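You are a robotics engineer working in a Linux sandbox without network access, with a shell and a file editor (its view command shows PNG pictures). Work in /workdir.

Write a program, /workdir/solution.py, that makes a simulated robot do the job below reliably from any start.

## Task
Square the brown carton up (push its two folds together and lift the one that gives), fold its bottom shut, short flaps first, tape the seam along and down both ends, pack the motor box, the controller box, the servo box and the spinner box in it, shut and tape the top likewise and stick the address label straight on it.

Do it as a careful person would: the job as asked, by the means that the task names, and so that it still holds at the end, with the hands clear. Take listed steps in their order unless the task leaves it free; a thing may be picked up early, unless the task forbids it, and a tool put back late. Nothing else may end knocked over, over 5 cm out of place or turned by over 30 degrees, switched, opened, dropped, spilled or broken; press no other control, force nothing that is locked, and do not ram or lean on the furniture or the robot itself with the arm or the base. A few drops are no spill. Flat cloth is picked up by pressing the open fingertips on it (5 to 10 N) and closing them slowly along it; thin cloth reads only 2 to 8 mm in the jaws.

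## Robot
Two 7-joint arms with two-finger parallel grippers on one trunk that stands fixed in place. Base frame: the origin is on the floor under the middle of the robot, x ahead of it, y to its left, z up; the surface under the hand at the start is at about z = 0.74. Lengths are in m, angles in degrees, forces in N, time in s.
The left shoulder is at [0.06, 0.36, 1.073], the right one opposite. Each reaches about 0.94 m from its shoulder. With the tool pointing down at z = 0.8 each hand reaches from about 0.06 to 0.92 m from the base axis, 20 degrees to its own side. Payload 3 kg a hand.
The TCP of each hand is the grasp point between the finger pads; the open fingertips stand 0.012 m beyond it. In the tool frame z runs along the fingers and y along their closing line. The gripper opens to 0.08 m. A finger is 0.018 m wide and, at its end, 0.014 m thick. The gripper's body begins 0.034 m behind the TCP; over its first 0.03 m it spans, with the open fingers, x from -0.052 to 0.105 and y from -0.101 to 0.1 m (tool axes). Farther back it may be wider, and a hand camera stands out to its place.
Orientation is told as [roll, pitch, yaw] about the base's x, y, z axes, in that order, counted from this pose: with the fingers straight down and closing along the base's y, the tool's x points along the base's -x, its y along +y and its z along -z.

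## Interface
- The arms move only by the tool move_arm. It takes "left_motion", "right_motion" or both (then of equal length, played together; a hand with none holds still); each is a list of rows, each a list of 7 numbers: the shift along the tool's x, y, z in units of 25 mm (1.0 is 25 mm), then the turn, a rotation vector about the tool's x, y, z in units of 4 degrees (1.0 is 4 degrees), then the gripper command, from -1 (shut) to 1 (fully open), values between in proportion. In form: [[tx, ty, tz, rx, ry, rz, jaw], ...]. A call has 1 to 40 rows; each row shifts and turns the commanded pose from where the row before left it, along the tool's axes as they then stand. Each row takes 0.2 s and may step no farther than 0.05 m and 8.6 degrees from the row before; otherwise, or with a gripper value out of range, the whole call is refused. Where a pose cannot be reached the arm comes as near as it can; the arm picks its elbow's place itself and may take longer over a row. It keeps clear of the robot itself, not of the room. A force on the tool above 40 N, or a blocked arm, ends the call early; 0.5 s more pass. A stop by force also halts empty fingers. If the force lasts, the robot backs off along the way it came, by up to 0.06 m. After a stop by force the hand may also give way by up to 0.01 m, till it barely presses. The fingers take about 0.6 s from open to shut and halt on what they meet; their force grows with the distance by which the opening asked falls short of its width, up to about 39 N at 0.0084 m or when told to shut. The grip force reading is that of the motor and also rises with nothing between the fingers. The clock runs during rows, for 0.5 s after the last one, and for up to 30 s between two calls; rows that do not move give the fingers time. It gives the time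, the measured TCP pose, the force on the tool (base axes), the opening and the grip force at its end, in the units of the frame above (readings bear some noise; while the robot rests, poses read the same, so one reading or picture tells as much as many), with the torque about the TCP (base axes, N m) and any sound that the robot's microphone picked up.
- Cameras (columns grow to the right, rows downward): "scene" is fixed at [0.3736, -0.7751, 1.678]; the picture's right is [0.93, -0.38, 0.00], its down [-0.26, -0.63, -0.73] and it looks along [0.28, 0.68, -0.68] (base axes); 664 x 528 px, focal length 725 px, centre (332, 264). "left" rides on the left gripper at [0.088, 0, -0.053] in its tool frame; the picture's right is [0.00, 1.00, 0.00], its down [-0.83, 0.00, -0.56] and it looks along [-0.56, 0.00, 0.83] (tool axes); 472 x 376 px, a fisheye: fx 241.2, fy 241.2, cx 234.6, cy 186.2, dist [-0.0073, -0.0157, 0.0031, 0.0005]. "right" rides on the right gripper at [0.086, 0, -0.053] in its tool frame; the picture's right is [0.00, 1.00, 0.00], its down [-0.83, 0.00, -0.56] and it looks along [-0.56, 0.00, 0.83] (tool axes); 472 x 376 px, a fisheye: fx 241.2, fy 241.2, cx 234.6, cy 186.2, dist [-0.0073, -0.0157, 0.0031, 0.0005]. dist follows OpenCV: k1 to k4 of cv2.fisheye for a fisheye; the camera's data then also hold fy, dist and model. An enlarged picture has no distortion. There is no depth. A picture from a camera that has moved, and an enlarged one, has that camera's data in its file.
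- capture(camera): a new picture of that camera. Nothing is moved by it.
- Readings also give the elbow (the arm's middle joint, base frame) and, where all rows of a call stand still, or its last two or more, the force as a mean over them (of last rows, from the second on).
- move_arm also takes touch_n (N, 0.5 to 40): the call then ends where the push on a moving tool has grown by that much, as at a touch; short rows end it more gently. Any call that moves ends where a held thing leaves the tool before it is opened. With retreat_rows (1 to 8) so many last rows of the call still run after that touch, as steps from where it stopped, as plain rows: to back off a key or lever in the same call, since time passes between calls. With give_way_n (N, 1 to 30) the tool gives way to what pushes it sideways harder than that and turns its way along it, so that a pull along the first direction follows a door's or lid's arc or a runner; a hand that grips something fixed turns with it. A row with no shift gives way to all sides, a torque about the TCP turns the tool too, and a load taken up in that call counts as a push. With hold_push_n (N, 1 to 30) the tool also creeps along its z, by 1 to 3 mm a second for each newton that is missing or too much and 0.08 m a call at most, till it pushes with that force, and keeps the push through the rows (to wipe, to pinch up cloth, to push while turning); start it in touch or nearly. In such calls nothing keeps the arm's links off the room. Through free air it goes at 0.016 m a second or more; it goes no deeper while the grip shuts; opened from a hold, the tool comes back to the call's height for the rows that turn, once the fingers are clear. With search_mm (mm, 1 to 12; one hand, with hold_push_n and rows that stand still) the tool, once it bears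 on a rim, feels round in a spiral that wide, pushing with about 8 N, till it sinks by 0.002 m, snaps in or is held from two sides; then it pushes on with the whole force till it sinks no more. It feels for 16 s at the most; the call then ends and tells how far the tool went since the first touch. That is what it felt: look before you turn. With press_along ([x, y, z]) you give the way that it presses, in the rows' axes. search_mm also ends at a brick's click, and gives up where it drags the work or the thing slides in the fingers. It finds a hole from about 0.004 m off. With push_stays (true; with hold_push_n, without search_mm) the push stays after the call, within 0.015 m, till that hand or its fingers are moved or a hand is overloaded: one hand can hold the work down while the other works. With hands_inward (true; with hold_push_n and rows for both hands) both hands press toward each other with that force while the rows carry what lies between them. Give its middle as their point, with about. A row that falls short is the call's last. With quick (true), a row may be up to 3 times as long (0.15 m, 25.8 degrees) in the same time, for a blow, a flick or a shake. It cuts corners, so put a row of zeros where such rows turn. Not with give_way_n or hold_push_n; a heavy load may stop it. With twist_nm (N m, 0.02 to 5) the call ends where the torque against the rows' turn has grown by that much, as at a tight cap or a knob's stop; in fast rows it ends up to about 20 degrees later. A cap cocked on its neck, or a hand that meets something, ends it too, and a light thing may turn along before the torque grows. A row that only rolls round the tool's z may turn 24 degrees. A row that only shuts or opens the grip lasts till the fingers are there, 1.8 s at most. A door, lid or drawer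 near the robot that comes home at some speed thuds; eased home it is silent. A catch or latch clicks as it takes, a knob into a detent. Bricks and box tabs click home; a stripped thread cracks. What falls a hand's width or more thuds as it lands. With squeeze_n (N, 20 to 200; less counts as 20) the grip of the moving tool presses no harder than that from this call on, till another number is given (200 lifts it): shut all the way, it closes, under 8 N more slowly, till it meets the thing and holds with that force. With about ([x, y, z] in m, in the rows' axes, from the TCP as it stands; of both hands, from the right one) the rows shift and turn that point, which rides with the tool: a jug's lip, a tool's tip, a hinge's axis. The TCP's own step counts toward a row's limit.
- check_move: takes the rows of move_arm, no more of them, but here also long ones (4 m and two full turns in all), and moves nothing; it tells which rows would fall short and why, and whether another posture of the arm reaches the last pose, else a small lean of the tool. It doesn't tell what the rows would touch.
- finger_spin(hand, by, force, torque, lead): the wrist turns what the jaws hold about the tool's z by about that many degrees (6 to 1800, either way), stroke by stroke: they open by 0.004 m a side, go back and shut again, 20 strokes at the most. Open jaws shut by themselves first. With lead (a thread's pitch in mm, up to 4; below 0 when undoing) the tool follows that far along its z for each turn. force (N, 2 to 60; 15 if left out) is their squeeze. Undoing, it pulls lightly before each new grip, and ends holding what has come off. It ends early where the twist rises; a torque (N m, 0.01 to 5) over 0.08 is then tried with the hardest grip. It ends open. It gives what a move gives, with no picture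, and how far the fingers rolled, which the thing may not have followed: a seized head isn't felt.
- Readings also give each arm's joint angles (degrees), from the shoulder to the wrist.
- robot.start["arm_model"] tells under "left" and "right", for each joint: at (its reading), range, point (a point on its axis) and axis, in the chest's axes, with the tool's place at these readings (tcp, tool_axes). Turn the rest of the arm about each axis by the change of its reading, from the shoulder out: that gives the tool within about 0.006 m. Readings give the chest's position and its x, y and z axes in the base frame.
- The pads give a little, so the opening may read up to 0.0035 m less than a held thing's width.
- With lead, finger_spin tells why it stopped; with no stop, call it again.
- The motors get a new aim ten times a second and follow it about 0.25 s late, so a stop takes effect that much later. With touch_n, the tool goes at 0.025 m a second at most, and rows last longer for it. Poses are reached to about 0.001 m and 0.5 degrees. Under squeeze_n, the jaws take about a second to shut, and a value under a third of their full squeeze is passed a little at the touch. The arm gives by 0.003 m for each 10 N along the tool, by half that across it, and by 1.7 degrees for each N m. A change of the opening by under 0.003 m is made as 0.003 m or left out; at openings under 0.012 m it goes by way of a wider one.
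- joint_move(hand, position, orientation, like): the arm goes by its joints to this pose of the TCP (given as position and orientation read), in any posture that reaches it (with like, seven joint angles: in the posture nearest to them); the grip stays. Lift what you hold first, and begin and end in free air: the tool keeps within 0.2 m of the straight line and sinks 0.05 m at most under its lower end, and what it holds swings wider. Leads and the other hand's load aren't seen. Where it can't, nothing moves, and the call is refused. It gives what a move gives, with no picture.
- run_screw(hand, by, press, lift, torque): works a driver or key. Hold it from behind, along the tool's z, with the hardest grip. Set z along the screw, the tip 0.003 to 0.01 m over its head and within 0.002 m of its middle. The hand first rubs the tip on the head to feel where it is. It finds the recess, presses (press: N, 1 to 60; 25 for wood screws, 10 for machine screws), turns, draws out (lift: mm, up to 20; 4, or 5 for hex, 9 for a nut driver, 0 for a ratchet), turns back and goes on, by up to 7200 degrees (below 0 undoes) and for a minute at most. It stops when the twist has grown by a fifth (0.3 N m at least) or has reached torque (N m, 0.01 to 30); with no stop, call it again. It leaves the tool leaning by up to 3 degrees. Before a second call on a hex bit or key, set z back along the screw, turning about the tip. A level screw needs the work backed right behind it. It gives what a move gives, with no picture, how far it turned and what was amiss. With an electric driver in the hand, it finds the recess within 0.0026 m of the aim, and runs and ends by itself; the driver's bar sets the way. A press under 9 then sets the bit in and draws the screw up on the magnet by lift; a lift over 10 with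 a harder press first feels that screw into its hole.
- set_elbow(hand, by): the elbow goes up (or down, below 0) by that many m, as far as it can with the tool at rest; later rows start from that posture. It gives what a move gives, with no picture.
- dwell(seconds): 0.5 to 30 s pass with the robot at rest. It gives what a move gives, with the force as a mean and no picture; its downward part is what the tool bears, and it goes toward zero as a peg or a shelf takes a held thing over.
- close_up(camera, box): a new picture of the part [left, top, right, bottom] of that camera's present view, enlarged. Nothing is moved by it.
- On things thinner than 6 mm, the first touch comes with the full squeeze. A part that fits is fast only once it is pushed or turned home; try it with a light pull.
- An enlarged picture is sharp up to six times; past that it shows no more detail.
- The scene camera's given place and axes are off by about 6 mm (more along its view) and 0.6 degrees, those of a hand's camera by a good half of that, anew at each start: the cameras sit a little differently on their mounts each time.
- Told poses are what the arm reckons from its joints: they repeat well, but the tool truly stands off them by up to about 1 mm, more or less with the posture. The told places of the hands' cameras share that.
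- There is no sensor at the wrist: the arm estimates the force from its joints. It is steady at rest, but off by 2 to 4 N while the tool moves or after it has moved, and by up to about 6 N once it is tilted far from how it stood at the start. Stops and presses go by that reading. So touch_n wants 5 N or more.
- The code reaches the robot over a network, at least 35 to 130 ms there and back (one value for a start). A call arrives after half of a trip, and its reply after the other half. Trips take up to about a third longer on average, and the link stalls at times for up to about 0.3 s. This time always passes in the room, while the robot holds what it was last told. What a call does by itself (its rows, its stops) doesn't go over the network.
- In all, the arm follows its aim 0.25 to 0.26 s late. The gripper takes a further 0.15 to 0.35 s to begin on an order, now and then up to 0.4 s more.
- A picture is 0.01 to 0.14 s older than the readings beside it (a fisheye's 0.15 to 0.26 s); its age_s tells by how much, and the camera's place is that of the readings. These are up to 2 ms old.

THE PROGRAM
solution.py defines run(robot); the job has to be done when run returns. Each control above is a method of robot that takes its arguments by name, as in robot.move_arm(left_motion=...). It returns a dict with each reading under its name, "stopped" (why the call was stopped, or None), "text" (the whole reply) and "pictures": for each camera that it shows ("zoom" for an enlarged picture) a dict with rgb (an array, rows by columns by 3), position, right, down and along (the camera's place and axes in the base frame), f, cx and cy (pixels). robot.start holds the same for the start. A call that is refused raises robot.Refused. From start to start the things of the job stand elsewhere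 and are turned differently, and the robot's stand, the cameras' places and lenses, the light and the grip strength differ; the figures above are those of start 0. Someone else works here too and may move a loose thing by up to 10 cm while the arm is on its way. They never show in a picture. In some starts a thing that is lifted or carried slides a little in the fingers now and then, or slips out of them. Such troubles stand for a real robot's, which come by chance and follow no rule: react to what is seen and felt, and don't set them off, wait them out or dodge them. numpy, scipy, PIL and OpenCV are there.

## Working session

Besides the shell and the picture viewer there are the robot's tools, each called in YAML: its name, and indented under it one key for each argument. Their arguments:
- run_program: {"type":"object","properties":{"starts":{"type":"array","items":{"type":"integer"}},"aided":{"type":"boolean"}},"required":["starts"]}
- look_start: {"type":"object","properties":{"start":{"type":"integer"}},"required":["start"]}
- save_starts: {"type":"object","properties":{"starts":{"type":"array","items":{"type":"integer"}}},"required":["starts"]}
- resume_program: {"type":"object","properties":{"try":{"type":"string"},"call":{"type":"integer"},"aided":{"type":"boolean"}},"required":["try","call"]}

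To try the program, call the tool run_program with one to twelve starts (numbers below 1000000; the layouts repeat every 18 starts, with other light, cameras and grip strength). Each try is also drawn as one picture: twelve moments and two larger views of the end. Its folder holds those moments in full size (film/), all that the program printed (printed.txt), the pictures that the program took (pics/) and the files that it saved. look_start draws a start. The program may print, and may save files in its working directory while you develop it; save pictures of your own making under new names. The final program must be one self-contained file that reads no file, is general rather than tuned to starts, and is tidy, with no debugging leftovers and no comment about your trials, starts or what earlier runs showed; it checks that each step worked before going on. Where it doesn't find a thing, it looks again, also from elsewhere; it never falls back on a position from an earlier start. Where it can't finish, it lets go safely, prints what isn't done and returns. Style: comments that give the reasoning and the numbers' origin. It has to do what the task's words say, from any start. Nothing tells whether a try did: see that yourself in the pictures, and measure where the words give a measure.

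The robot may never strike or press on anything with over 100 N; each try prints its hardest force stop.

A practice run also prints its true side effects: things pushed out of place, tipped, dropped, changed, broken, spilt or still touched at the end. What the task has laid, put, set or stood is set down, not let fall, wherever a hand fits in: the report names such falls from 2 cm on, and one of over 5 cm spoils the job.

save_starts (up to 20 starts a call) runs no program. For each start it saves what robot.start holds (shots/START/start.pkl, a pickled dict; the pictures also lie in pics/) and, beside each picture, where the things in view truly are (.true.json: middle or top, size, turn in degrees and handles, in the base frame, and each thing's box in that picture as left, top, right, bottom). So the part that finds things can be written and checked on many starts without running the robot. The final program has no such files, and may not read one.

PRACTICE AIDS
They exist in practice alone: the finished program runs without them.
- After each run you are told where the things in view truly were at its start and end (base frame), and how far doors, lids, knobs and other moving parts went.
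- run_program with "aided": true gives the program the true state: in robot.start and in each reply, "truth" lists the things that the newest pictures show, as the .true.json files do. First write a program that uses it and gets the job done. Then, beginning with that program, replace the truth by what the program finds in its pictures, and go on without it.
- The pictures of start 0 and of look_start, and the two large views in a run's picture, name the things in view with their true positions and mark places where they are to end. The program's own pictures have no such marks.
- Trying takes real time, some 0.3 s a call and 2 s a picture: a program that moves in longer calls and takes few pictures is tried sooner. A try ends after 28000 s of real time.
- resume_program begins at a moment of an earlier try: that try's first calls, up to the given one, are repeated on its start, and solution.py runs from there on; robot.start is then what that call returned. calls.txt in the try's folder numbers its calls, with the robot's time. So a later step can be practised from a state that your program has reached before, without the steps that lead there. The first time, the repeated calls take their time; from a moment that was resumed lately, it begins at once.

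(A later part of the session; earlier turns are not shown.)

```bash
cd /workdir; cat src/4_eyes.py; cat src/dev.py; cat off.py; cat build.sh lg.sh
```

```text
# ---- the things, measured on them ----

Box = namedtuple('Box', 'colour size')   # size: width, length, height
BOXES = {'motor box': Box('green', (0.052, 0.085, 0.038)),
         'controller box': Box('yellow', (0.045, 0.095, 0.024)),
         'servo box': Box('blue', (0.048, 0.062, 0.030)),
         'spinner box': Box('red', (0.044, 0.044, 0.040))}

# The carton: half its length and width between the middles of the walls, and its flaps.
HALF_LONG, HALF_WIDE, WALL, FLAP, BOARD = 0.112, 0.077, 0.097, 0.075, 0.0035
SLOT = 0.004           # a flap ends this far short of the corner
SHORT_DROP = 0.004     # the short flaps' creases lie this much nearer the middle than the long
RIM_ON_FLAPS = TABLE + FLAP + WALL   # height of the long creases while it stands on open flaps
RIM_ON_BOTTOM = TABLE + 0.098        # and once it stands on its shut bottom

# The flat carton about its middle, with x from the fold that stays down to the fold that
# lifts. Beneath lie a long and then a short wall, on top a short and then a long one.
FLAT_HALF = vec(0.1865, 0.124)
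FLAT_SLOT = -0.035     # where the slots between the upper flaps show
FLAT = np.concatenate([cuboid(Block(vec(x, 0, TABLE + z), np.eye(3), vec(*half))) for x, z, half in (
    (-0.075, 0.0018, (0.108, 0.124, 0.0018)), (0.075, 0.011, (0.108, 0.124, 0.0018)),
    (-0.11, 0.0035, (0.0765, 0.049, 0.0035)), (0.11, 0.009, (0.0765, 0.049, 0.0035)),
    (0, 0.006, (0.183, 0.1205, 0.002)))])

# The tape gun as it lies, about the middle of its roll, with x along the handle to the nose.
GUN_GRIP = vec(-0.079, -0.023, 0.771)      # the handle's front end, nearest the gun's weight
GUN_PARTS = {'handle': Block(vec(-0.1225, -0.023, 0.769), np.eye(3), vec(0.0635, 0.011, 0.015)),
             'roll': Block(vec(0, 0, 0.769), np.eye(3), vec(0.054, 0.054, 0.029)),
             'nose': Block(vec(0.075, -0.04, 0.769), turn(Z, -35), vec(0.05, 0.022, 0.029))}
GUN_RED = np.concatenate([cuboid(GUN_PARTS['handle']), disc(vec(0, 0, 0.797), 0.038)])

# The label about its middle, with x from its free edge back over the feeder.
LABEL_LENGTH, LABEL_Z = 0.09, TABLE + 0.075
# Only the part that lies on the dark feeder stands out; the rest overhangs the grey table.
LABEL_BACK = quads([[(x, y, LABEL_Z) for x, y in ((-0.009, -0.03), (0.045, -0.03), (0.045, 0.03),
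                                                  (-0.009, 0.03))]])
FEEDER = Block(vec(0.0445, 0, TABLE + 0.037), np.eye(3), vec(0.0535, 0.059, 0.037))

# The leaflet leans back 30 degrees. Its drawings and its blank places, as (from its left
# edge, up from its foot).
LEAFLET_WIDTH, LEAFLET_HEIGHT, LEAFLET_UP = 0.42, 0.305, vec(sin(30), 0, cos(30))
DRAWINGS = vec([0.058, 0.215], [0.159, 0.225], [0.26, 0.22], [0.36, 0.23], [0.058, 0.13],
               [0.159, 0.135], [0.26, 0.115], [0.109, 0.048], [0.31, 0.042])
BLANKS = vec([0.36, 0.135], [0.21, 0.045], [0.028, 0.045], [0.392, 0.045], [0.33, 0.287],
             [0.11, 0.287], [0.36, 0.11], [0.36, 0.16], [0.185, 0.045], [0.235, 0.045])

ANYWHERE = (vec(0.62, -0.05), 0.7)   # a circle round the whole table


def moved_block(block, place):
    return Block(placed(block.centre, place), turn(Z, place[2]) @ block.R, block.half)


def carton_faces(rim, shear=0.0, short=(0, 0), long=(0, 0)):
    """The standing carton about its middle, with its seam along x.

    short holds the angles of the flaps at +x and -x, long those at +y and -y; 0 is straight
    up, 90 shut. shear leans the short walls away from square."""
    across = (HALF_WIDE + BOARD / 2) * vec(sin(shear), cos(shear), 0)
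    along = (HALF_LONG + BOARD / 2) * X
    faces = []
    for middle, side, angle, drop in ((along, across, short[0], SHORT_DROP),
                                      (-along, across, short[1], SHORT_DROP),
                                      (across, along, long[0], 0), (-across, along, long[1], 0)):
        edge = side - SLOT * unit(side)
        inward = unit(np.cross(Z, side))
        inward = -inward * np.sign(inward @ middle)
        crease, foot = middle + (rim - drop) * Z, middle + (rim - WALL + drop) * Z
        tip = crease + FLAP * (sin(angle) * inward + cos(angle) * Z)
        ground = middle + min(TABLE + drop, foot[2]) * Z
        faces += [[a - half, a + half, b + half, b - half]
                  for a, b, half in ((foot, crease, side), (crease, tip, edge), (ground, foot, edge))]
    return quads(faces)


def lying_faces(shear):
    """The opened carton still lying on its long wall, about the middle of that wall."""
    faces = carton_faces(RIM_ON_FLAPS, shear) - (RIM_ON_FLAPS - WALL / 2) * Z
    faces = faces @ turn(X, 90).T
    return faces + (HALF_WIDE + BOARD / 2) * vec(sin(shear), 0, cos(shear)) + TABLE * Z


class Eyes:
    """Aims the hand cameras, finds the things and enters them in the arms' room."""

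    def __init__(self, arms):
        self.arms = arms
        self.mount = {hand: np.zeros(6) for hand in SIDE}
        self.white, self.first = {}, {}
        for hand in SIDE:
            data = arms.robot.start['pictures'][hand]
            # Most of the bright half of the first picture is grey table and wall.
            pixels = np.asarray(data['rgb'], float)[40:240, 90:380].reshape(-1, 3)
            self.white[hand] = np.median(pixels[pixels.mean(1) > np.median(pixels.mean(1))], 0)
            self.first[hand] = self.picture(hand, data)
        self.places = {}   # name -> (x, y, yaw) as last seen
        self.sizes = {name: box.size for name, box in BOXES.items()}   # as each now lies
        # Till they are seen, wall and loose things are taken at the worst they could be.
        arms.room['left wall'] = upright_block(0.6, 0.62, 0, (2, 0.2, 1.5))
        arms.room['unseen low'] = upright_block(0.65, 0, 0, (0.9, 1.4, 0.08))
        arms.room['unseen high'] = upright_block(1.05, 0, 0, (0.4, 1.4, 0.28))

    # ---- taking pictures ----

    def picture(self, hand, data):
        return Picture(data, self.arms.pose(hand), self.mount[hand], self.white[hand])

    def glance(self, hand):
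        self.arms.wait(0.5)   # a picture is up to 0.26 s old, so the arm must have come to rest
        return self.picture(hand, self.arms.call('capture', camera=hand)['pictures'][hand])

    def zoom(self, hand, target, radius):
        """An enlarged picture of a ball round the target, from where the hand is."""
        self.arms.wait(0.5)
        tool, first = self.arms.pose(hand), self.first[hand]
        ball = target + radius * np.vstack([np.eye(3), -np.eye(3), [*product((-0.58, 0.58), repeat=3)]])
        uv = first.project(first.tool.p + (ball - tool.p) @ tool.R @ first.tool.R.T)
        uv = uv.clip(0, vec(*first.shape[::-1]))
        box = [int(edge) for edge in (*uv.min(0), *uv.max(0))]
        if min(box[2] - box[0], box[3] - box[1]) < 16:
            return self.glance(hand)
        return self.picture(hand, self.arms.call('close_up', camera=hand, box=box)['pictures']['zoom'])

    def aim(self, hand, target, offsets, ups=(-X, Y, -Y, X)):
        """Put the camera at the first handy offset from the target, with one of ups upward.

        The target comes 14 degrees above the picture's middle, clear of the fingers."""
        options = []
        for offset, up in product(offsets, ups):
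            axes = frame(-offset, np.cross(-up, -offset)) @ turn(X, -14)
            R = axes @ CAMERA_AXES.T
            pose = Pose(target + offset - R @ CAMERA_AT, R)
            if self.arms.hand_gap(hand, [pose]) > 0.015:
                options.append(self.arms.choose(hand, [pose]))
                if options[-1][0] > 0.45:
                    break
        merit, q = max(options, key=lambda option: option[0], default=(-1, None))
        if merit <= 0.1:
            raise Trouble(f'the {hand} camera cannot be brought to look at {target.round(2)}')
        self.arms.fly(hand, q)

    def look(self, hand, target, radius, distance, ups=(-X, Y, -Y, X)):
        """An enlarged picture from above; slanted toward the shoulder if reach requires it."""
        home = unit((SHOULDERS[hand] - target) * vec(1, 1, 0))
        offsets = [distance * (cos(slant) * Z + sin(slant) * home) for slant in (8, 25, 40)]
        self.aim(hand, target, offsets, ups)
        return self.zoom(hand, target, radius)

    def sweep(self, shift=0.0):
        """Wide pictures that cover the table between them, from places varied by shift."""
        pictures = []
        for hand, target, offset in (('right', vec(0.45, -0.2, TABLE), vec(0.05, -0.05, 0.42)),
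                                     ('right', vec(0.72, -0.2, TABLE), vec(-0.2, -0.03, 0.42)),
                                     ('left', vec(0.72, 0.27, TABLE), vec(-0.2, 0.03, 0.42))):
            self.aim(hand, target + shift * vec(1, SIDE[hand], 0), [offset], (-X,))
            pictures.append(self.glance(hand))
        return pictures

    # ---- the cameras' own errors ----

    def calibrate(self, hand, place):
        """Find how a camera sits on its hand, from the flat carton seen in three attitudes.

        The carton's size gives the error along the view, the turns between the views the rest."""
        middle = vec(*place[:2], TABLE)
        self.mount[hand] = np.zeros(6)
        views = []
        for up in (-X, turn(Z, 80) @ -X, turn(Z, -80) @ -X):
            # Standing off toward the picture's top keeps the hand upright and the views apart.
            self.aim(hand, middle, [0.34 * Z + aside * up for aside in (0.1, 0.0, -0.1)],
                     (up, turn(Z, 25) @ up, turn(Z, -25) @ up))
            picture = self.zoom(hand, middle, 0.24)
            mask = picture.mask('card', 0.36)
            # Someone may have moved the carton meanwhile; then the views do not belong together.
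            if picture.match(placed(FLAT, place), mask) < 0.8:
                raise Trouble('the flat carton is not where it was seen')

            def seen_from_mount(x, picture=picture):
                R = picture.tool.R
                swing = Rotation.from_rotvec(R @ x[3:6], degrees=True).as_matrix()
                return picture.position + (placed(FLAT, x[6:]) - picture.position - R @ x[:3]) @ swing
            views.append((picture, mask, seen_from_mount))
        # The robot's description puts the errors near 4 mm and 0.35 degrees.
        x = fit([0] * 6 + [*place], [0.004] * 3 + [0.35] * 3 + [0.02, 0.02, 5], views)
        if min(picture.match(shape(x), mask) for picture, mask, shape in views) < 0.85:
            raise Trouble(f'the views of the {hand} camera do not agree')
        self.mount[hand] = x[:6]

    # ---- what stands still ----

    def find_wall(self, picture):
        """The left wall's foot is the darkest straight line on that side of the table."""
        x, y = np.linspace(0.4, 0.85, 40), np.arange(0.42, 0.75, 0.002)
        best = (0, None, None)
        for yaw in np.arange(-5, 5.1, 1):
            grid = np.stack(np.broadcast_arrays(x, y[:, None] + (x - 0.65) * sin(yaw), TABLE), -1)
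            uv = picture.project(grid)
            values = np.where(sample(picture.seen, uv) > 0.99, sample(picture.value, uv), 1)
            dip = np.median(np.minimum(values[:-20], values[20:]) - values[10:-10], axis=1)
            best = max(best, (dip.max(), y[10 + dip.argmax()], yaw), key=lambda line: line[0])
        if best[0] > 0.04:
            self.arms.room['left wall'] = upright_block(0.65, best[1] + 0.1, best[2], (2, 0.2, 1.5))

    def find_leaflet(self, pictures):
        """Place the leaflet where its drawings are brown and its blank places are not."""
        around = vec([0, 0], [0.018, 0], [-0.018, 0], [0, 0.018], [0, -0.018])
        corners = np.stack(np.meshgrid(np.arange(0.7, 1.05, 0.004), np.arange(-0.1, 0.45, 0.004),
                                       [TABLE]), -1).reshape(-1, 1, 3)

        def brownness(spots):
            points = corners - spots[:, :1] * Y + spots[:, 1:] * LEAFLET_UP
            total = count = 0
            for picture in pictures:
                uv = picture.project(points)
                brown = picture.saturation.clip(0, 0.2) * (np.abs(picture.hue - 30) < 20)
                seen = sample(picture.seen, uv)
                total, count = total + (sample(brown, uv) * seen).sum(1), count + seen.sum(1)
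            return total / (count + 0.2 * len(spots))
        score = brownness((DRAWINGS[:, None] + around).reshape(-1, 2)) - brownness(BLANKS)
        if score.max() < 0.07:
            raise Trouble('the leaflet is not to be seen')
        # All behind the board counts as taken, since its prop stands there.
        R = frame(LEAFLET_UP, X)
        half = vec(0.1, LEAFLET_WIDTH / 2 + 0.005, LEAFLET_HEIGHT / 2 + 0.06)
        foot = corners[score.argmax(), 0] - LEAFLET_WIDTH / 2 * Y
        self.arms.room['leaflet'] = Block(foot + R @ vec(0.095, 0, LEAFLET_HEIGHT / 2 - 0.05), R, half)
        # The leaflet is 0.193 m deep, and the far wall cannot be nearer than its back.
        self.arms.room['far wall'] = upright_block(foot[0] + 0.293, 0, 0, (0.2, 2, 1.5))

    # ---- loose things ----

    def enter(self, name, place):
        """Note where a thing lies, and make it an obstacle there."""
        self.places[name] = vec(*place)
        if name == 'gun':
            parts = {'gun ' + part: block for part, block in GUN_PARTS.items()}
        elif name == 'label':
            parts = {'feeder': FEEDER, 'label': upright_block(0, 0, 0, (0.09, 0.06, 0.002), LABEL_Z)}
        elif name == 'flat':
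            parts = {'carton': upright_block(0, 0, 0, (*2 * FLAT_HALF, 0.013))}
        else:
            parts = {name: upright_block(0, 0, 0, self.sizes[name])}
        self.arms.room.update({key: moved_block(block, place) for key, block in parts.items()})

    def forget(self, name):
        for key in [key for key in self.arms.room if key.startswith(name)]:
            del self.arms.room[key]

    def spot_flat(self, pictures, near=ANYWHERE):
        match, _, place = search(pictures, 'card', [FLAT], near)
        if match < 0.5:
            return match, None
        # The dark slots between the upper flaps tell which way round it lies.
        along, across = np.meshgrid(np.linspace(-0.012, 0.012, 25), np.linspace(0.06, 0.11, 6))
        strips = np.stack([np.r_[along, along] + FLAT_SLOT, np.r_[across, -across],
                           np.full((12, 25), TABLE + 0.01)], -1)

        def slot_depth(yaw):
            depths = []
            for picture in pictures:
                uv = picture.project(placed(strips, (*place[:2], yaw)))
                values = sample(picture.value, uv)
                depths += [*(1 - values.min(1) / values.max(1))[sample(picture.seen, uv).all(1)]]
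            return np.median(depths) if depths else 0
        place = (*place[:2], wrap(max((place[2], place[2] + 180), key=slot_depth)))
        views = [(picture, picture.mask('card', 0.36), lambda x: placed(FLAT, x)) for picture in pictures]
        return match, fit(place, (0.02, 0.02, 5), views, 0.008)

    def spot_label(self, pictures, near=ANYWHERE):
        """Find the dark feeder; the label is the white patch that overhangs one of its sides."""
        best = (0.0, None)
        body = cuboid(FEEDER._replace(centre=FEEDER.centre * Z))
        for picture in pictures:
            # Darker and paler than the blue box, whose hue it shares.
            slate = picture.coloured('slate') & (picture.saturation < 0.2) & (picture.value < 0.62)
            size = int(0.008 * picture.f / (picture.position[2] - LABEL_Z)) | 1
            slate = cv2.morphologyEx(slate.astype(np.uint8), cv2.MORPH_OPEN, np.ones((size, size)))
            hulls = np.zeros(picture.shape, np.uint8)
            for outline in outlines(slate):
                cv2.fillConvexPoly(hulls, cv2.convexHull(outline), 1)
            match, _, place = search([picture], hulls > 0, [body], near)
            if match > best[0]:
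                white = picture.mask((hulls > slate) & (picture.value > 0.62), 0.25)
                way = max((vec(*place[:2] - FEEDER.centre[0] * turn(Z, yaw)[:2, 0], wrap(yaw))
                           for yaw in place[2] + np.arange(4) * 90),
                          key=lambda way: picture.cover(placed(LABEL_BACK, way), white))
                if picture.cover(placed(LABEL_BACK, way), white) > 0.5:
                    views = [(picture, white, lambda x: placed(LABEL_BACK, x))]
                    best = (match, fit(way, (0.004, 0.004, 2), views, 0.008))
        return best

    def spot(self, name, pictures, near=ANYWHERE):
        """How well the pictures show a thing, from 0 to 1, and its place."""
        if name == 'flat':
            return self.spot_flat(pictures, near)
        if name == 'label':
            return self.spot_label(pictures, near)
        if name == 'gun':
            return search(pictures, 'red', [GUN_RED], near)[::2]
        return search(pictures, BOXES[name].colour,
                      [cuboid(upright_block(0, 0, 0, self.sizes[name]))], near)[::2]

    def locate(self, name, hand):
        """Measure a thing from close by. If it is not where it was, search the whole table."""
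        radius, distance = {'flat': (0.24, 0.36), 'gun': (0.18, 0.3)}.get(name, (0.09, 0.22))
        for shift in (0.0, 0.04, -0.04):
            if name in self.places:
                middle = vec(*self.places[name][:2], LABEL_Z if name == 'label' else TABLE + 0.02)
                if name == 'gun':
                    middle = placed(GUN_GRIP * vec(0.7, 1, 1), self.places[name])
                picture = self.look(hand, middle, radius, distance)
                match, place = self.spot(name, [picture], (middle, radius))
                if match > 0.8:
                    self.enter(name, place)
                    return place
            match, place = self.spot(name, self.sweep(shift))
            if match > 0.5:
                self.enter(name, place)
        raise Trouble(f'the {name} is not to be found')



# ---------------- development hooks (not part of the final file) ----------------
import pickle, base64, time as _time, traceback
np.set_printoptions(precision=4,suppress=True,linewidth=200)
_log=open('log.txt','w')
def print(*a): _log.write(' '.join(str(x) for x in a)+'\n'); _log.flush()
class DEV: n=0; truth={}; known={}; verbose=False; old={}; shots=[]; tag=''; base=0
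def _angtxt():
    d={''.join(w[0] for w in n[13:].replace('back','kack').split()[:2]):round(t['now']) for n,t in sorted(DEV.truth.items()) if 'now' in t}
    d.update({'C':f"{','.join(str(round(x*1000)) for x in t['centre'])},y{t['yaw']:.0f},t{t['tilt']}" for n,t in DEV.truth.items() if n=='brown carton'})
    old=DEV.old; DEV.old={**old,**d}
    return ' '.join(f'{k}={v}' for k,v in d.items() if old.get(k,0)!=v and k not in('kw','rw'))
_call=Arms.call
def _logged(s,control,**a):
    DEV.n+=1
    try: r=_call(s,control,**a)
    except Exception as e:
        print(f'[{DEV.n}] {control} REFUSED',str(e)[:300]); raise
    if 'truth' in r: DEV.truth={t['name']:t for t in r['truth']}; DEV.known.update(DEV.truth)
    if control in('capture','close_up'):
        for d in r['pictures'].values():
            h=a['camera']; d=dict(d); d['rgb']=cv2.imencode('.png',d['rgb'])[1]
            with open('shots.pkl','ab') as f: pickle.dump(dict(n=DEV.n,tag=DEV.tag,hand=h,data=d,pose=tuple(s.pose(h)) if h in SIDE else None,truth=dict(DEV.truth)),f)
        return r
    f=lambda v,d=0:','.join(f'{x:.{d}f}' for x in v)
    hs=[h for h in SIDE if h+'_motion' in a or a.get('hand')==h]
    extra=[l[:200] for l in r['text'].split('\n') if not l.startswith(('time_s','left_','right_','chest','left joints allow','right joints allow','hardest press','stops so far','stopped in'))]
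    t=f"[{DEV.n}]{control[0]}"+''.join(f" {h[0].upper()} {f(s.pose(h).p*1000)} F{f(s.force(h))} w{s.width(h)*1000:.0f}"+(f" q{f(s.joints(h))}" if control=='joint_move' or r['stopped'] else '') for h in hs)
    print(('' if extra or r['stopped'] else '  ')+t,('STOP '+r['stopped'][:200]) if r['stopped'] else '',*extra,'|',_angtxt())
    return r
Arms.call=_logged
def dev_start(robot):
    DEV.truth={t['name']:t for t in robot.start.get('truth',[])}; DEV.known.update(DEV.truth)
TRUE={'flat':'brown carton','gun':'red tape gun','label':'address label'}
def true_place(n):
    t=DEV.known.get(TRUE.get(n,n))
    if not t: return None
    y=t['yaw']+(90 if n=='label' else 0); c=vec(*t['centre'])+turn(Z,y)@{'flat':vec(0.075,0,0),'gun':vec(0.035,0.007,0)}.get(n,vec(0,0,0))
    return vec(c[0],c[1],y)
_spot=Eyes.spot
def _spot2(s,n,pics,*a):
    m,x=_spot(s,n,pics,*a); t=true_place(n)
    print(f'spot {n} {m:.2f}','' if x is None else x.round(3),'' if x is None or t is None else f"err {(x[0]-t[0])*1000:.1f},{(x[1]-t[1])*1000:.1f},{wrap(x[2]-t[2],90 if 'box' in n else 360):.1f}")
    return m,x
Eyes.spot=_spot2
# offline helpers: exec the src parts, load pictures
import glob,pickle,json,os,time
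for f in sorted(glob.glob('/workdir/src/[0-9]*.py')): exec(compile(open(f).read(),f,'exec'))
np.set_printoptions(precision=4,suppress=True,linewidth=200)
from lay import layout
def white_of(rgb):
    g=np.asarray(rgb,float)[40:240,90:380].reshape(-1,3); g=g[g.mean(1)>np.median(g.mean(1))]; return np.median(g,0)
def start_pics(i):
    s=pickle.load(open(f'/workdir/shots/{i}/start.pkl','rb')); out={}
    for h in SIDE:
        R=Rotation.from_euler('xyz',s[h+'_orientation'],degrees=True).as_matrix()@DOWN
        out[h]=Picture(s['pictures'][h],Pose(vec(*s[h+'_position']),R,0.08),np.zeros(6),white_of(s['pictures'][h]['rgb']))
    return out
def shots(run):
    out=[]
    with open(sorted(glob.glob(f'/workdir/runs/{run}*'))[0]+'/shots.pkl','rb') as f:
        while True:
            try: s=pickle.load(f)
            except EOFError: return out
            s['data']['rgb']=cv2.imdecode(s['data']['rgb'],1); out.append(s)
def overlay(p,*faces,mask=None,k=2):
    im=cv2.resize(np.ascontiguousarray(p.data['rgb'][...,::-1]),None,fx=k,fy=k,interpolation=cv2.INTER_CUBIC)
    if mask is not None: cv2.drawContours(im,[(o*k+k//2) for o in outlines(mask)],-1,(255,0,255),1)
    cv2.drawContours(im,[o*k for o in outlines(p.seen)],-1,(255,255,0),1)
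    for F in faces:
        for f in p.project(F): cv2.polylines(im,[(((f+0.5)*k-0.5).clip(-3000,3000)*16).astype(np.int32)],True,(0,255,0),1,cv2.LINE_AA,4)
    return im
def sheet(ims,cols,scale=1,out='/workdir/v/a.png'):
    H=max(i.shape[0] for i in ims); W=max(i.shape[1] for i in ims)
    ims=[cv2.copyMakeBorder(i,0,H-i.shape[0],0,W-i.shape[1],0) for i in ims]; ims+=[ims[0]*0]*(-len(ims)%cols)
    im=np.vstack([np.hstack(ims[k:k+cols]) for k in range(0,len(ims),cols)])
    cv2.imwrite(out,cv2.resize(im,None,fx=scale,fy=scale,interpolation=cv2.INTER_AREA))
class FA:
    def __init__(s): s.room={}
def fake_eyes():
    e=Eyes.__new__(Eyes); e.arms=FA(); e.places={}; e.sizes={n:b.size for n,b in BOXES.items()}; return e
def run_pics(run,mounts=True):
    "shots of a run as Pictures (with the mounts that its log reports)"
    d=sorted(glob.glob(f'/workdir/runs/{run}*'))[0]; mount={h:np.zeros(6) for h in SIDE}
    for l in open(d+'/log.txt'):
        if l.startswith('mount') and mounts: mount[l.split()[1]]=np.array(l[l.index('[')+1:l.index(']')].split(),float)*[1e-3,1e-3,1e-3,1,1,1]
    white={h:white_of(cv2.imread(glob.glob(f'/workdir/runs/*_start{d.split("start")[-1]}/pics/000_{h}.png')[0])[...,::-1]) for h in SIDE}
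    S=shots(run)
    for s in S:
        if s['hand'] in SIDE: s['pic']=Picture(s['data'],Pose(*s['pose']),mount[s['hand']],white[s['hand']])
    return S
TRUE={'flat':'brown carton','gun':'red tape gun','label':'address label'}
def true_place(T,n):
    t=T.get(TRUE.get(n,n))
    if not t: return None
    y=t['yaw']+(90 if n=='label' else 0); c=vec(*t['centre'])+turn(Z,y)@{'flat':vec(0.075,0,0),'gun':vec(0.035,0.007,0)}.get(n,vec(0,0,0))
    return vec(c[0],c[1],y)
#!/bin/bash
# build.sh [extra.py] : dev build (src parts + dev hooks + extra); build.sh final : the plain file
cd /workdir
if [ "$1" = final ]; then cat src/[0-9]*.py > solution.py; else cat src/[0-9]*.py src/dev.py $1 > solution.py; fi
python3 -m py_compile solution.py
#!/bin/bash
# lg.sh [run-prefix] [-v]: log of a run (newest by default); without -v only notable lines
cd /workdir; d=$(ls -d runs/${1}* | tail -1); echo "== $d"
if [ "$2" = -v ]; then cut -c1-230 $d/log.txt; else grep -v '^  \[' $d/log.txt | cut -c1-230; fi; tail -8 $d/printed.txt | cut -c1-200
```

```bash
cd /workdir; cat lib0.py | cut -c1-220; ls runs | tr '\n' ' '
```

```text
import numpy as np, json, cv2
from scipy.spatial.transform import Rotation as Rot
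np.set_printoptions(precision=4,suppress=True,linewidth=200)
_log=open('log.txt','w')
def print(*a): _log.write(' '.join(str(x) for x in a)+'\n'); _log.flush()
R0=np.diag([-1.,1,-1])
def A(*a): return np.array(a[0] if len(a)==1 else a,float)
def unit(v): v=A(v); return v/np.linalg.norm(v)
def rot(axis,deg): return Rot.from_rotvec(unit(axis)*np.radians(deg)).as_matrix()
X,Y,Z=np.eye(3)
def ori(*rpy): return Rot.from_euler('xyz',A(*rpy),degrees=True).as_matrix()@R0
def rpy(R): return Rot.from_matrix(R@R0).as_euler('xyz',degrees=True)
def frame(z,x):
    z=unit(z); x=unit(A(x)-z*(z@A(x))); return np.column_stack([x,np.cross(z,x),z])
def ang(Ra,Rb): return np.degrees(Rot.from_matrix(Ra.T@Rb).magnitude())
def slerp(Ra,Rb,t): return Ra@Rot.from_rotvec(Rot.from_matrix(Ra.T@Rb).as_rotvec()*t).as_matrix()
class Bot:
    def __init__(s,robot):
        s.r=robot; s.s=robot.start; s.n=0
        s.jaw={h:float(np.clip(s.s[h+'_gripper_width'],0,0.08)) for h in('left','right')}
        for h in s.jaw:
            if s.s[h+'_grasp_force']>8: s.jaw[h]=0.
        s.cmd={h:s.pose(h) for h in s.jaw}
        s.truth={t['name']:t for t in s.s.get('truth',[])}
        s.verbose=True; s.q=False; s.known=dict(s.truth)
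    def pose(s,h): return A(s.s[h+'_position']),ori(s.s[h+'_orientation'])
    def force(s,h): return A(s.s[h+'_wrist_force'])
    def take(s,r):
        s.n+=1
        if 'left_position' in r: s.s=r
        if 'truth' in r: s.truth={t['name']:t for t in r['truth']}; s.known.update(s.truth)
        return r
    def dense(s,h,way,v,w):
        p,R=s.cmd[h]; j=s.jaw[h]; out=[]
        for q in way:
            p1=p if q[0] is None else A(q[0]); R1=R if len(q)<2 or q[1] is None else q[1]; j1=j if len(q)<3 or q[2] is None else q[2]
            out.append((p1,R1,j1,int(max(1,np.ceil(np.linalg.norm(p1-p)/v-1e-6),np.ceil(ang(R,R1)/w-1e-6)))))
            p,R,j=p1,R1,j1
        return out
    def move(s,left=None,right=None,v=0.04,w=8,tag='',**kw):
        ways={h:s.dense(h,x,v,w) for h,x in(('left',left),('right',right)) if x}
        m=max(len(x) for x in ways.values())
        for x in ways.values():
            while len(x)<m: x.append(x[-1][:3]+(1,))
        ns=[max(x[i][3] for x in ways.values()) for i in range(m)]
        seq={}
        for h,x in ways.items():
            p,R=s.cmd[h]; seq[h]=[]
            for (p1,R1,j,_),n in zip(x,ns):
                seq[h]+=[(p+(p1-p)*k/n,slerp(R,R1,k/n),j) for k in range(1,n+1)]
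                p,R=p1,R1
        for a in range(0,sum(ns),40):
            args={}
            for h,x in seq.items():
                p,R=s.cmd[h]; rows=[]
                for p1,R1,j in x[a:a+40]:
                    rows.append([float(c) for c in(*(R.T@(p1-p)/0.025),*(Rot.from_matrix(R.T@R1).as_rotvec(degrees=True)/4),np.clip(j/0.04-1,-1,1))])
                    p,R=p1,R1
                args[h+'_motion']=rows; s.cmd[h]=(p,R); s.jaw[h]=j
            r=s.take(s.r.move_arm(**args,**kw))
            if s.verbose: s.show(tag,list(seq))
            if r['stopped'] or 'out of reach' in r['text'] or 'hold_push_n' in kw or 'give_way_n' in kw:
                for h in seq: s.cmd[h]=s.pose(h)
            if r['stopped'] and 'passed its limit' in r['stopped']: raise SystemExit
            if r['stopped'] or 'out of reach' in r['text']: break
        return r
    def go(s,h,p=None,R=None,jaw=None,**kw): return s.move(**{h:[(p,R,jaw)]},**kw)
    def show(s,tag,hs=('left','right')):
        r=s.s; t=f"[{s.n}]{tag}"
        for h in hs:
            p,R=s.pose(h)
            f=lambda v,d=0:','.join(f'{x:.{d}f}' for x in v)
            t+=f" {h[0].upper()} {f(p*1000)} e{f((p-s.cmd[h][0])*1000)} F{f(s.force(h))} w{r[h+'_gripper_width']*1000:.0f}"+(f" q{f(r[h+'_joint angles'])} E{f(A(r[h+'_elbow'])*100)}" if s.q else '')
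        extra=[l for l in r['text'].split('\n') if not l.startswith(('time_s','left_','right_','chest','left joints allow','right joints allow','hardest press','stops so far'))]
        print(t,('STOP '+r['stopped'][11:75]) if r['stopped'] else '',*[e[:160] for e in extra if not e.startswith('stopped in')],'|',s.angtxt())
    def cap(s,c='scene'): return s.take(s.r.capture(camera=c))['pictures'][c]
    def zoom(s,c,box): return s.take(s.r.close_up(camera=c,box=[int(x) for x in box]))['pictures']['zoom']
    def dwell(s,t): r=s.take(s.r.dwell(seconds=t)); s.show('dwell'); return r
    def angles(s): print('    ',s.angtxt())
    def angtxt(s):
        d={''.join(w[0] for w in n[13:].replace('back','kack').split()[:2]):round(t['now']) for n,t in sorted(s.truth.items()) if 'now' in t}
        d.update({'C':f"{','.join(str(round(x*1000)) for x in t['centre'])},y{t['yaw']:.0f},t{t['tilt']}" for n,t in s.truth.items() if n=='brown carton'})
        old=getattr(s,'oldang',{}); s.oldang={**old,**d}
        return ' '.join(f'{k}={v}' for k,v in d.items() if old.get(k,0)!=v and k not in('kw','rw'))
def campose(c,look,x):
    "tool pose that puts the hand camera at c looking along look, picture-up toward x"
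    Rc=frame(look,x)@frame([-0.56,0,0.83],[0.83,0,0.56]).T
    return A(c)-Rc@A(0.087,0,-0.053),Rc

def show_truth(b,*names):
    for n,t in b.truth.items():
        if any(k in n for k in names): print('      ',{k:v for k,v in t.items() if k not in('box','moves','shut_open')})
def proj(pic,P):
    d=np.atleast_2d(P)-pic['position']; x,y,z=d@pic['right'],d@pic['down'],d@pic['along']
    if pic.get('model')=='fisheye':
        r=np.hypot(x,y)+1e-12; t=np.arctan2(r,z); k=pic['dist']; td=t*(1+k[0]*t**2+k[1]*t**4+k[2]*t**6+k[3]*t**8)
        return np.c_[pic['cx']+pic['f']*td*x/r,pic['cy']+pic['fy']*td*y/r]
    return np.c_[pic['cx']+pic['f']*x/z,pic['cy']+pic['f']*y/z]
def zoom_at(b,c,pic,P,rad):
    u,v=proj(pic,P)[0]; r=rad*pic['f']/np.linalg.norm(A(P)-pic['position']); H,W=pic['rgb'].shape[:2]
    return b.zoom(c,[max(0,u-r),max(0,v-r),min(W,u+r),min(H,v+r)])
def gunpose(c,s,psi,n=Z):
    h=np.cos(np.radians(psi))*s+np.sin(np.radians(psi))*n; t=np.cross(s,n); v=np.cross(t,h)
    return c+0.185*h+0.035*v-0.002*t,np.column_stack([h,v,t])
def joints(b,h): print('      q',b.s[h+'_joint angles'],b.s[h+'_elbow'])
def cstate(b):
    c=b.known['brown carton']; ex=rot(Z,c['yaw'])@X; C=A(c['centre']); C[2]=0.74; return C,ex,c['yaw']
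def drag(b,h,mid,yaw):
    C,ex,y0=cstate(b); M=C+0.075*ex; d=(yaw-y0+180)%360-180
    R=ori(0,0,(y0+90+90+d/2)%180-90-d/2)
    b.go(h,M+0.1*Z,R,0.08); b.go(h,M+0.03*Z); b.go(h,M+0.0205*Z,v=0.005)
    b.go(h,A(*mid,0.7605),rot(Z,d)@R,v=0.015,w=3); b.go(h,A(*mid,0.86))
def jm(b,h,p,R,like):
    r=b.take(b.r.joint_move(hand=h,position=[float(x) for x in p],orientation=[float(x) for x in rpy(R)],like=like)); b.cmd[h]=b.pose(h)
    if b.verbose: b.show('jm',[h])
SIDE={'left':1,'right':-1}
def sidehand(h,G,half,phi,kap,jaw=0.045):
    side=SIDE[h]; Rc=rot(Y,phi); k=np.radians(kap)
    z=-side*np.cos(k)*Y-np.sin(k)*(Rc@Z); R=frame(z,Rc@Z)
    return G+side*(half+0.009*abs(np.sin(k)))*Y-0.012*z,R,jaw
LIM=A([[-164,164],[-99,99],[-164,164],[6,174],[-164,164],[-33,179],[-209,119]])
LINK=A([[0,0,0],[0,0,.316],[.0825,0,0],[-.0825,0,.384],[0,0,0],[-.088,0,.107],[0,0,.1]])
def fk(h,q):
    p=A(0.06,0.36*SIDE[h],1.073); R=np.eye(3); P=[]; Ax=[]
    for i in range(7):
        c,s=np.cos(np.radians(q[i])),np.sin(np.radians(q[i]))
        P.append(p); Ax.append(R[:,1] if i%2 else -SIDE[h]*R[:,2])
        if i%2: R=R@A([[c,0,s],[0,1,0],[-s,0,c]])
        else: s*=-SIDE[h]; R=R@A([[c,-s,0],[s,c,0],[0,0,1]])
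        p=p+R@LINK[i]
    return p,R,A(P),A(Ax)
def ik(h,p,R,q,ey=None,it=70):
    q=A(q)
    for k in range(it):
        pp,RR,P,Ax=fk(h,q)
        e=np.r_[p-pp,0.3*Rot.from_matrix(R@RR.T).as_rotvec()]
        J=np.r_[np.cross(Ax,pp-P).T,0.3*Ax.T]
        Ji=J.T@np.linalg.inv(J@J.T+1e-4*np.eye(6)); d=np.degrees(Ji@e)
        if k<it-8:
            Je=np.cross(Ax,P[3]-P).T; Je[:,3:]=0
            u=(q-LIM.mean(1))/(np.ptp(LIM,axis=1)/2)
            g=Je[2]*100 if ey is None else Je[1]*(ey-P[3][1])*500
            d+=(np.eye(7)-Ji@J)@(g-20*u**15-0.1*q*A(0,0,1,0,0,0,0))
        q=np.clip(q+d/max(1,abs(d).max()/20),*LIM.T)
    return q,np.linalg.norm(e),np.minimum(q-LIM[:,0],LIM[:,1]-q).min()
def posture(h,p,R,ey=None):
    a=-SIDE[h]*np.degrees(np.arctan2(p[1]-0.36*SIDE[h],p[0]-0.06)); out=[]
    for q5,q7 in((0,0),(0,-130),(80,-130),(80,20),(-80,-100),(-80,50)):
        q,e,m=ik(h,p,R,[a,10,0,125,q5,60,q7],ey)
        if e<1e-3: out.append((min(m,25)-0.2*abs(q[2]),q))
        if out and out[-1][0]>20: break
    return max(out,key=lambda o:o[0])[1] if out else None
def fly(b,h,p,R,jaw=None,ey=None):
    q=posture(h,A(p),R,ey); jm(b,h,p,R,[float(x) for x in q])
    if jaw is not None and abs(jaw-b.jaw[h])>0.002: b.go(h,jaw=jaw)
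002_start1 003_start14 004_start14 005_start9 006_start15 007_start15 008_start15 009_start15 010_start15 011_start15 012_start15 013_start15 014_start15 015_start15 016_start15 017_start15 018_start15 019_start15 020_start15 021_start15 022_start15 023_start15 024_start15 025_start15 026_start15 027_start15 028_start15 029_start15 030_start15 031_start15 032_start15 033_start15 034_start15 035_start15 036_start15 037_start15 038_start15 039_start15 040_start15 041_start15 042_start15 043_start15 044_start15 045_start15 046_start15 047_start15 048_start15 049_start15 050_start15 051_start5 052_start1 052_start14 052_start5 052_start6 
```

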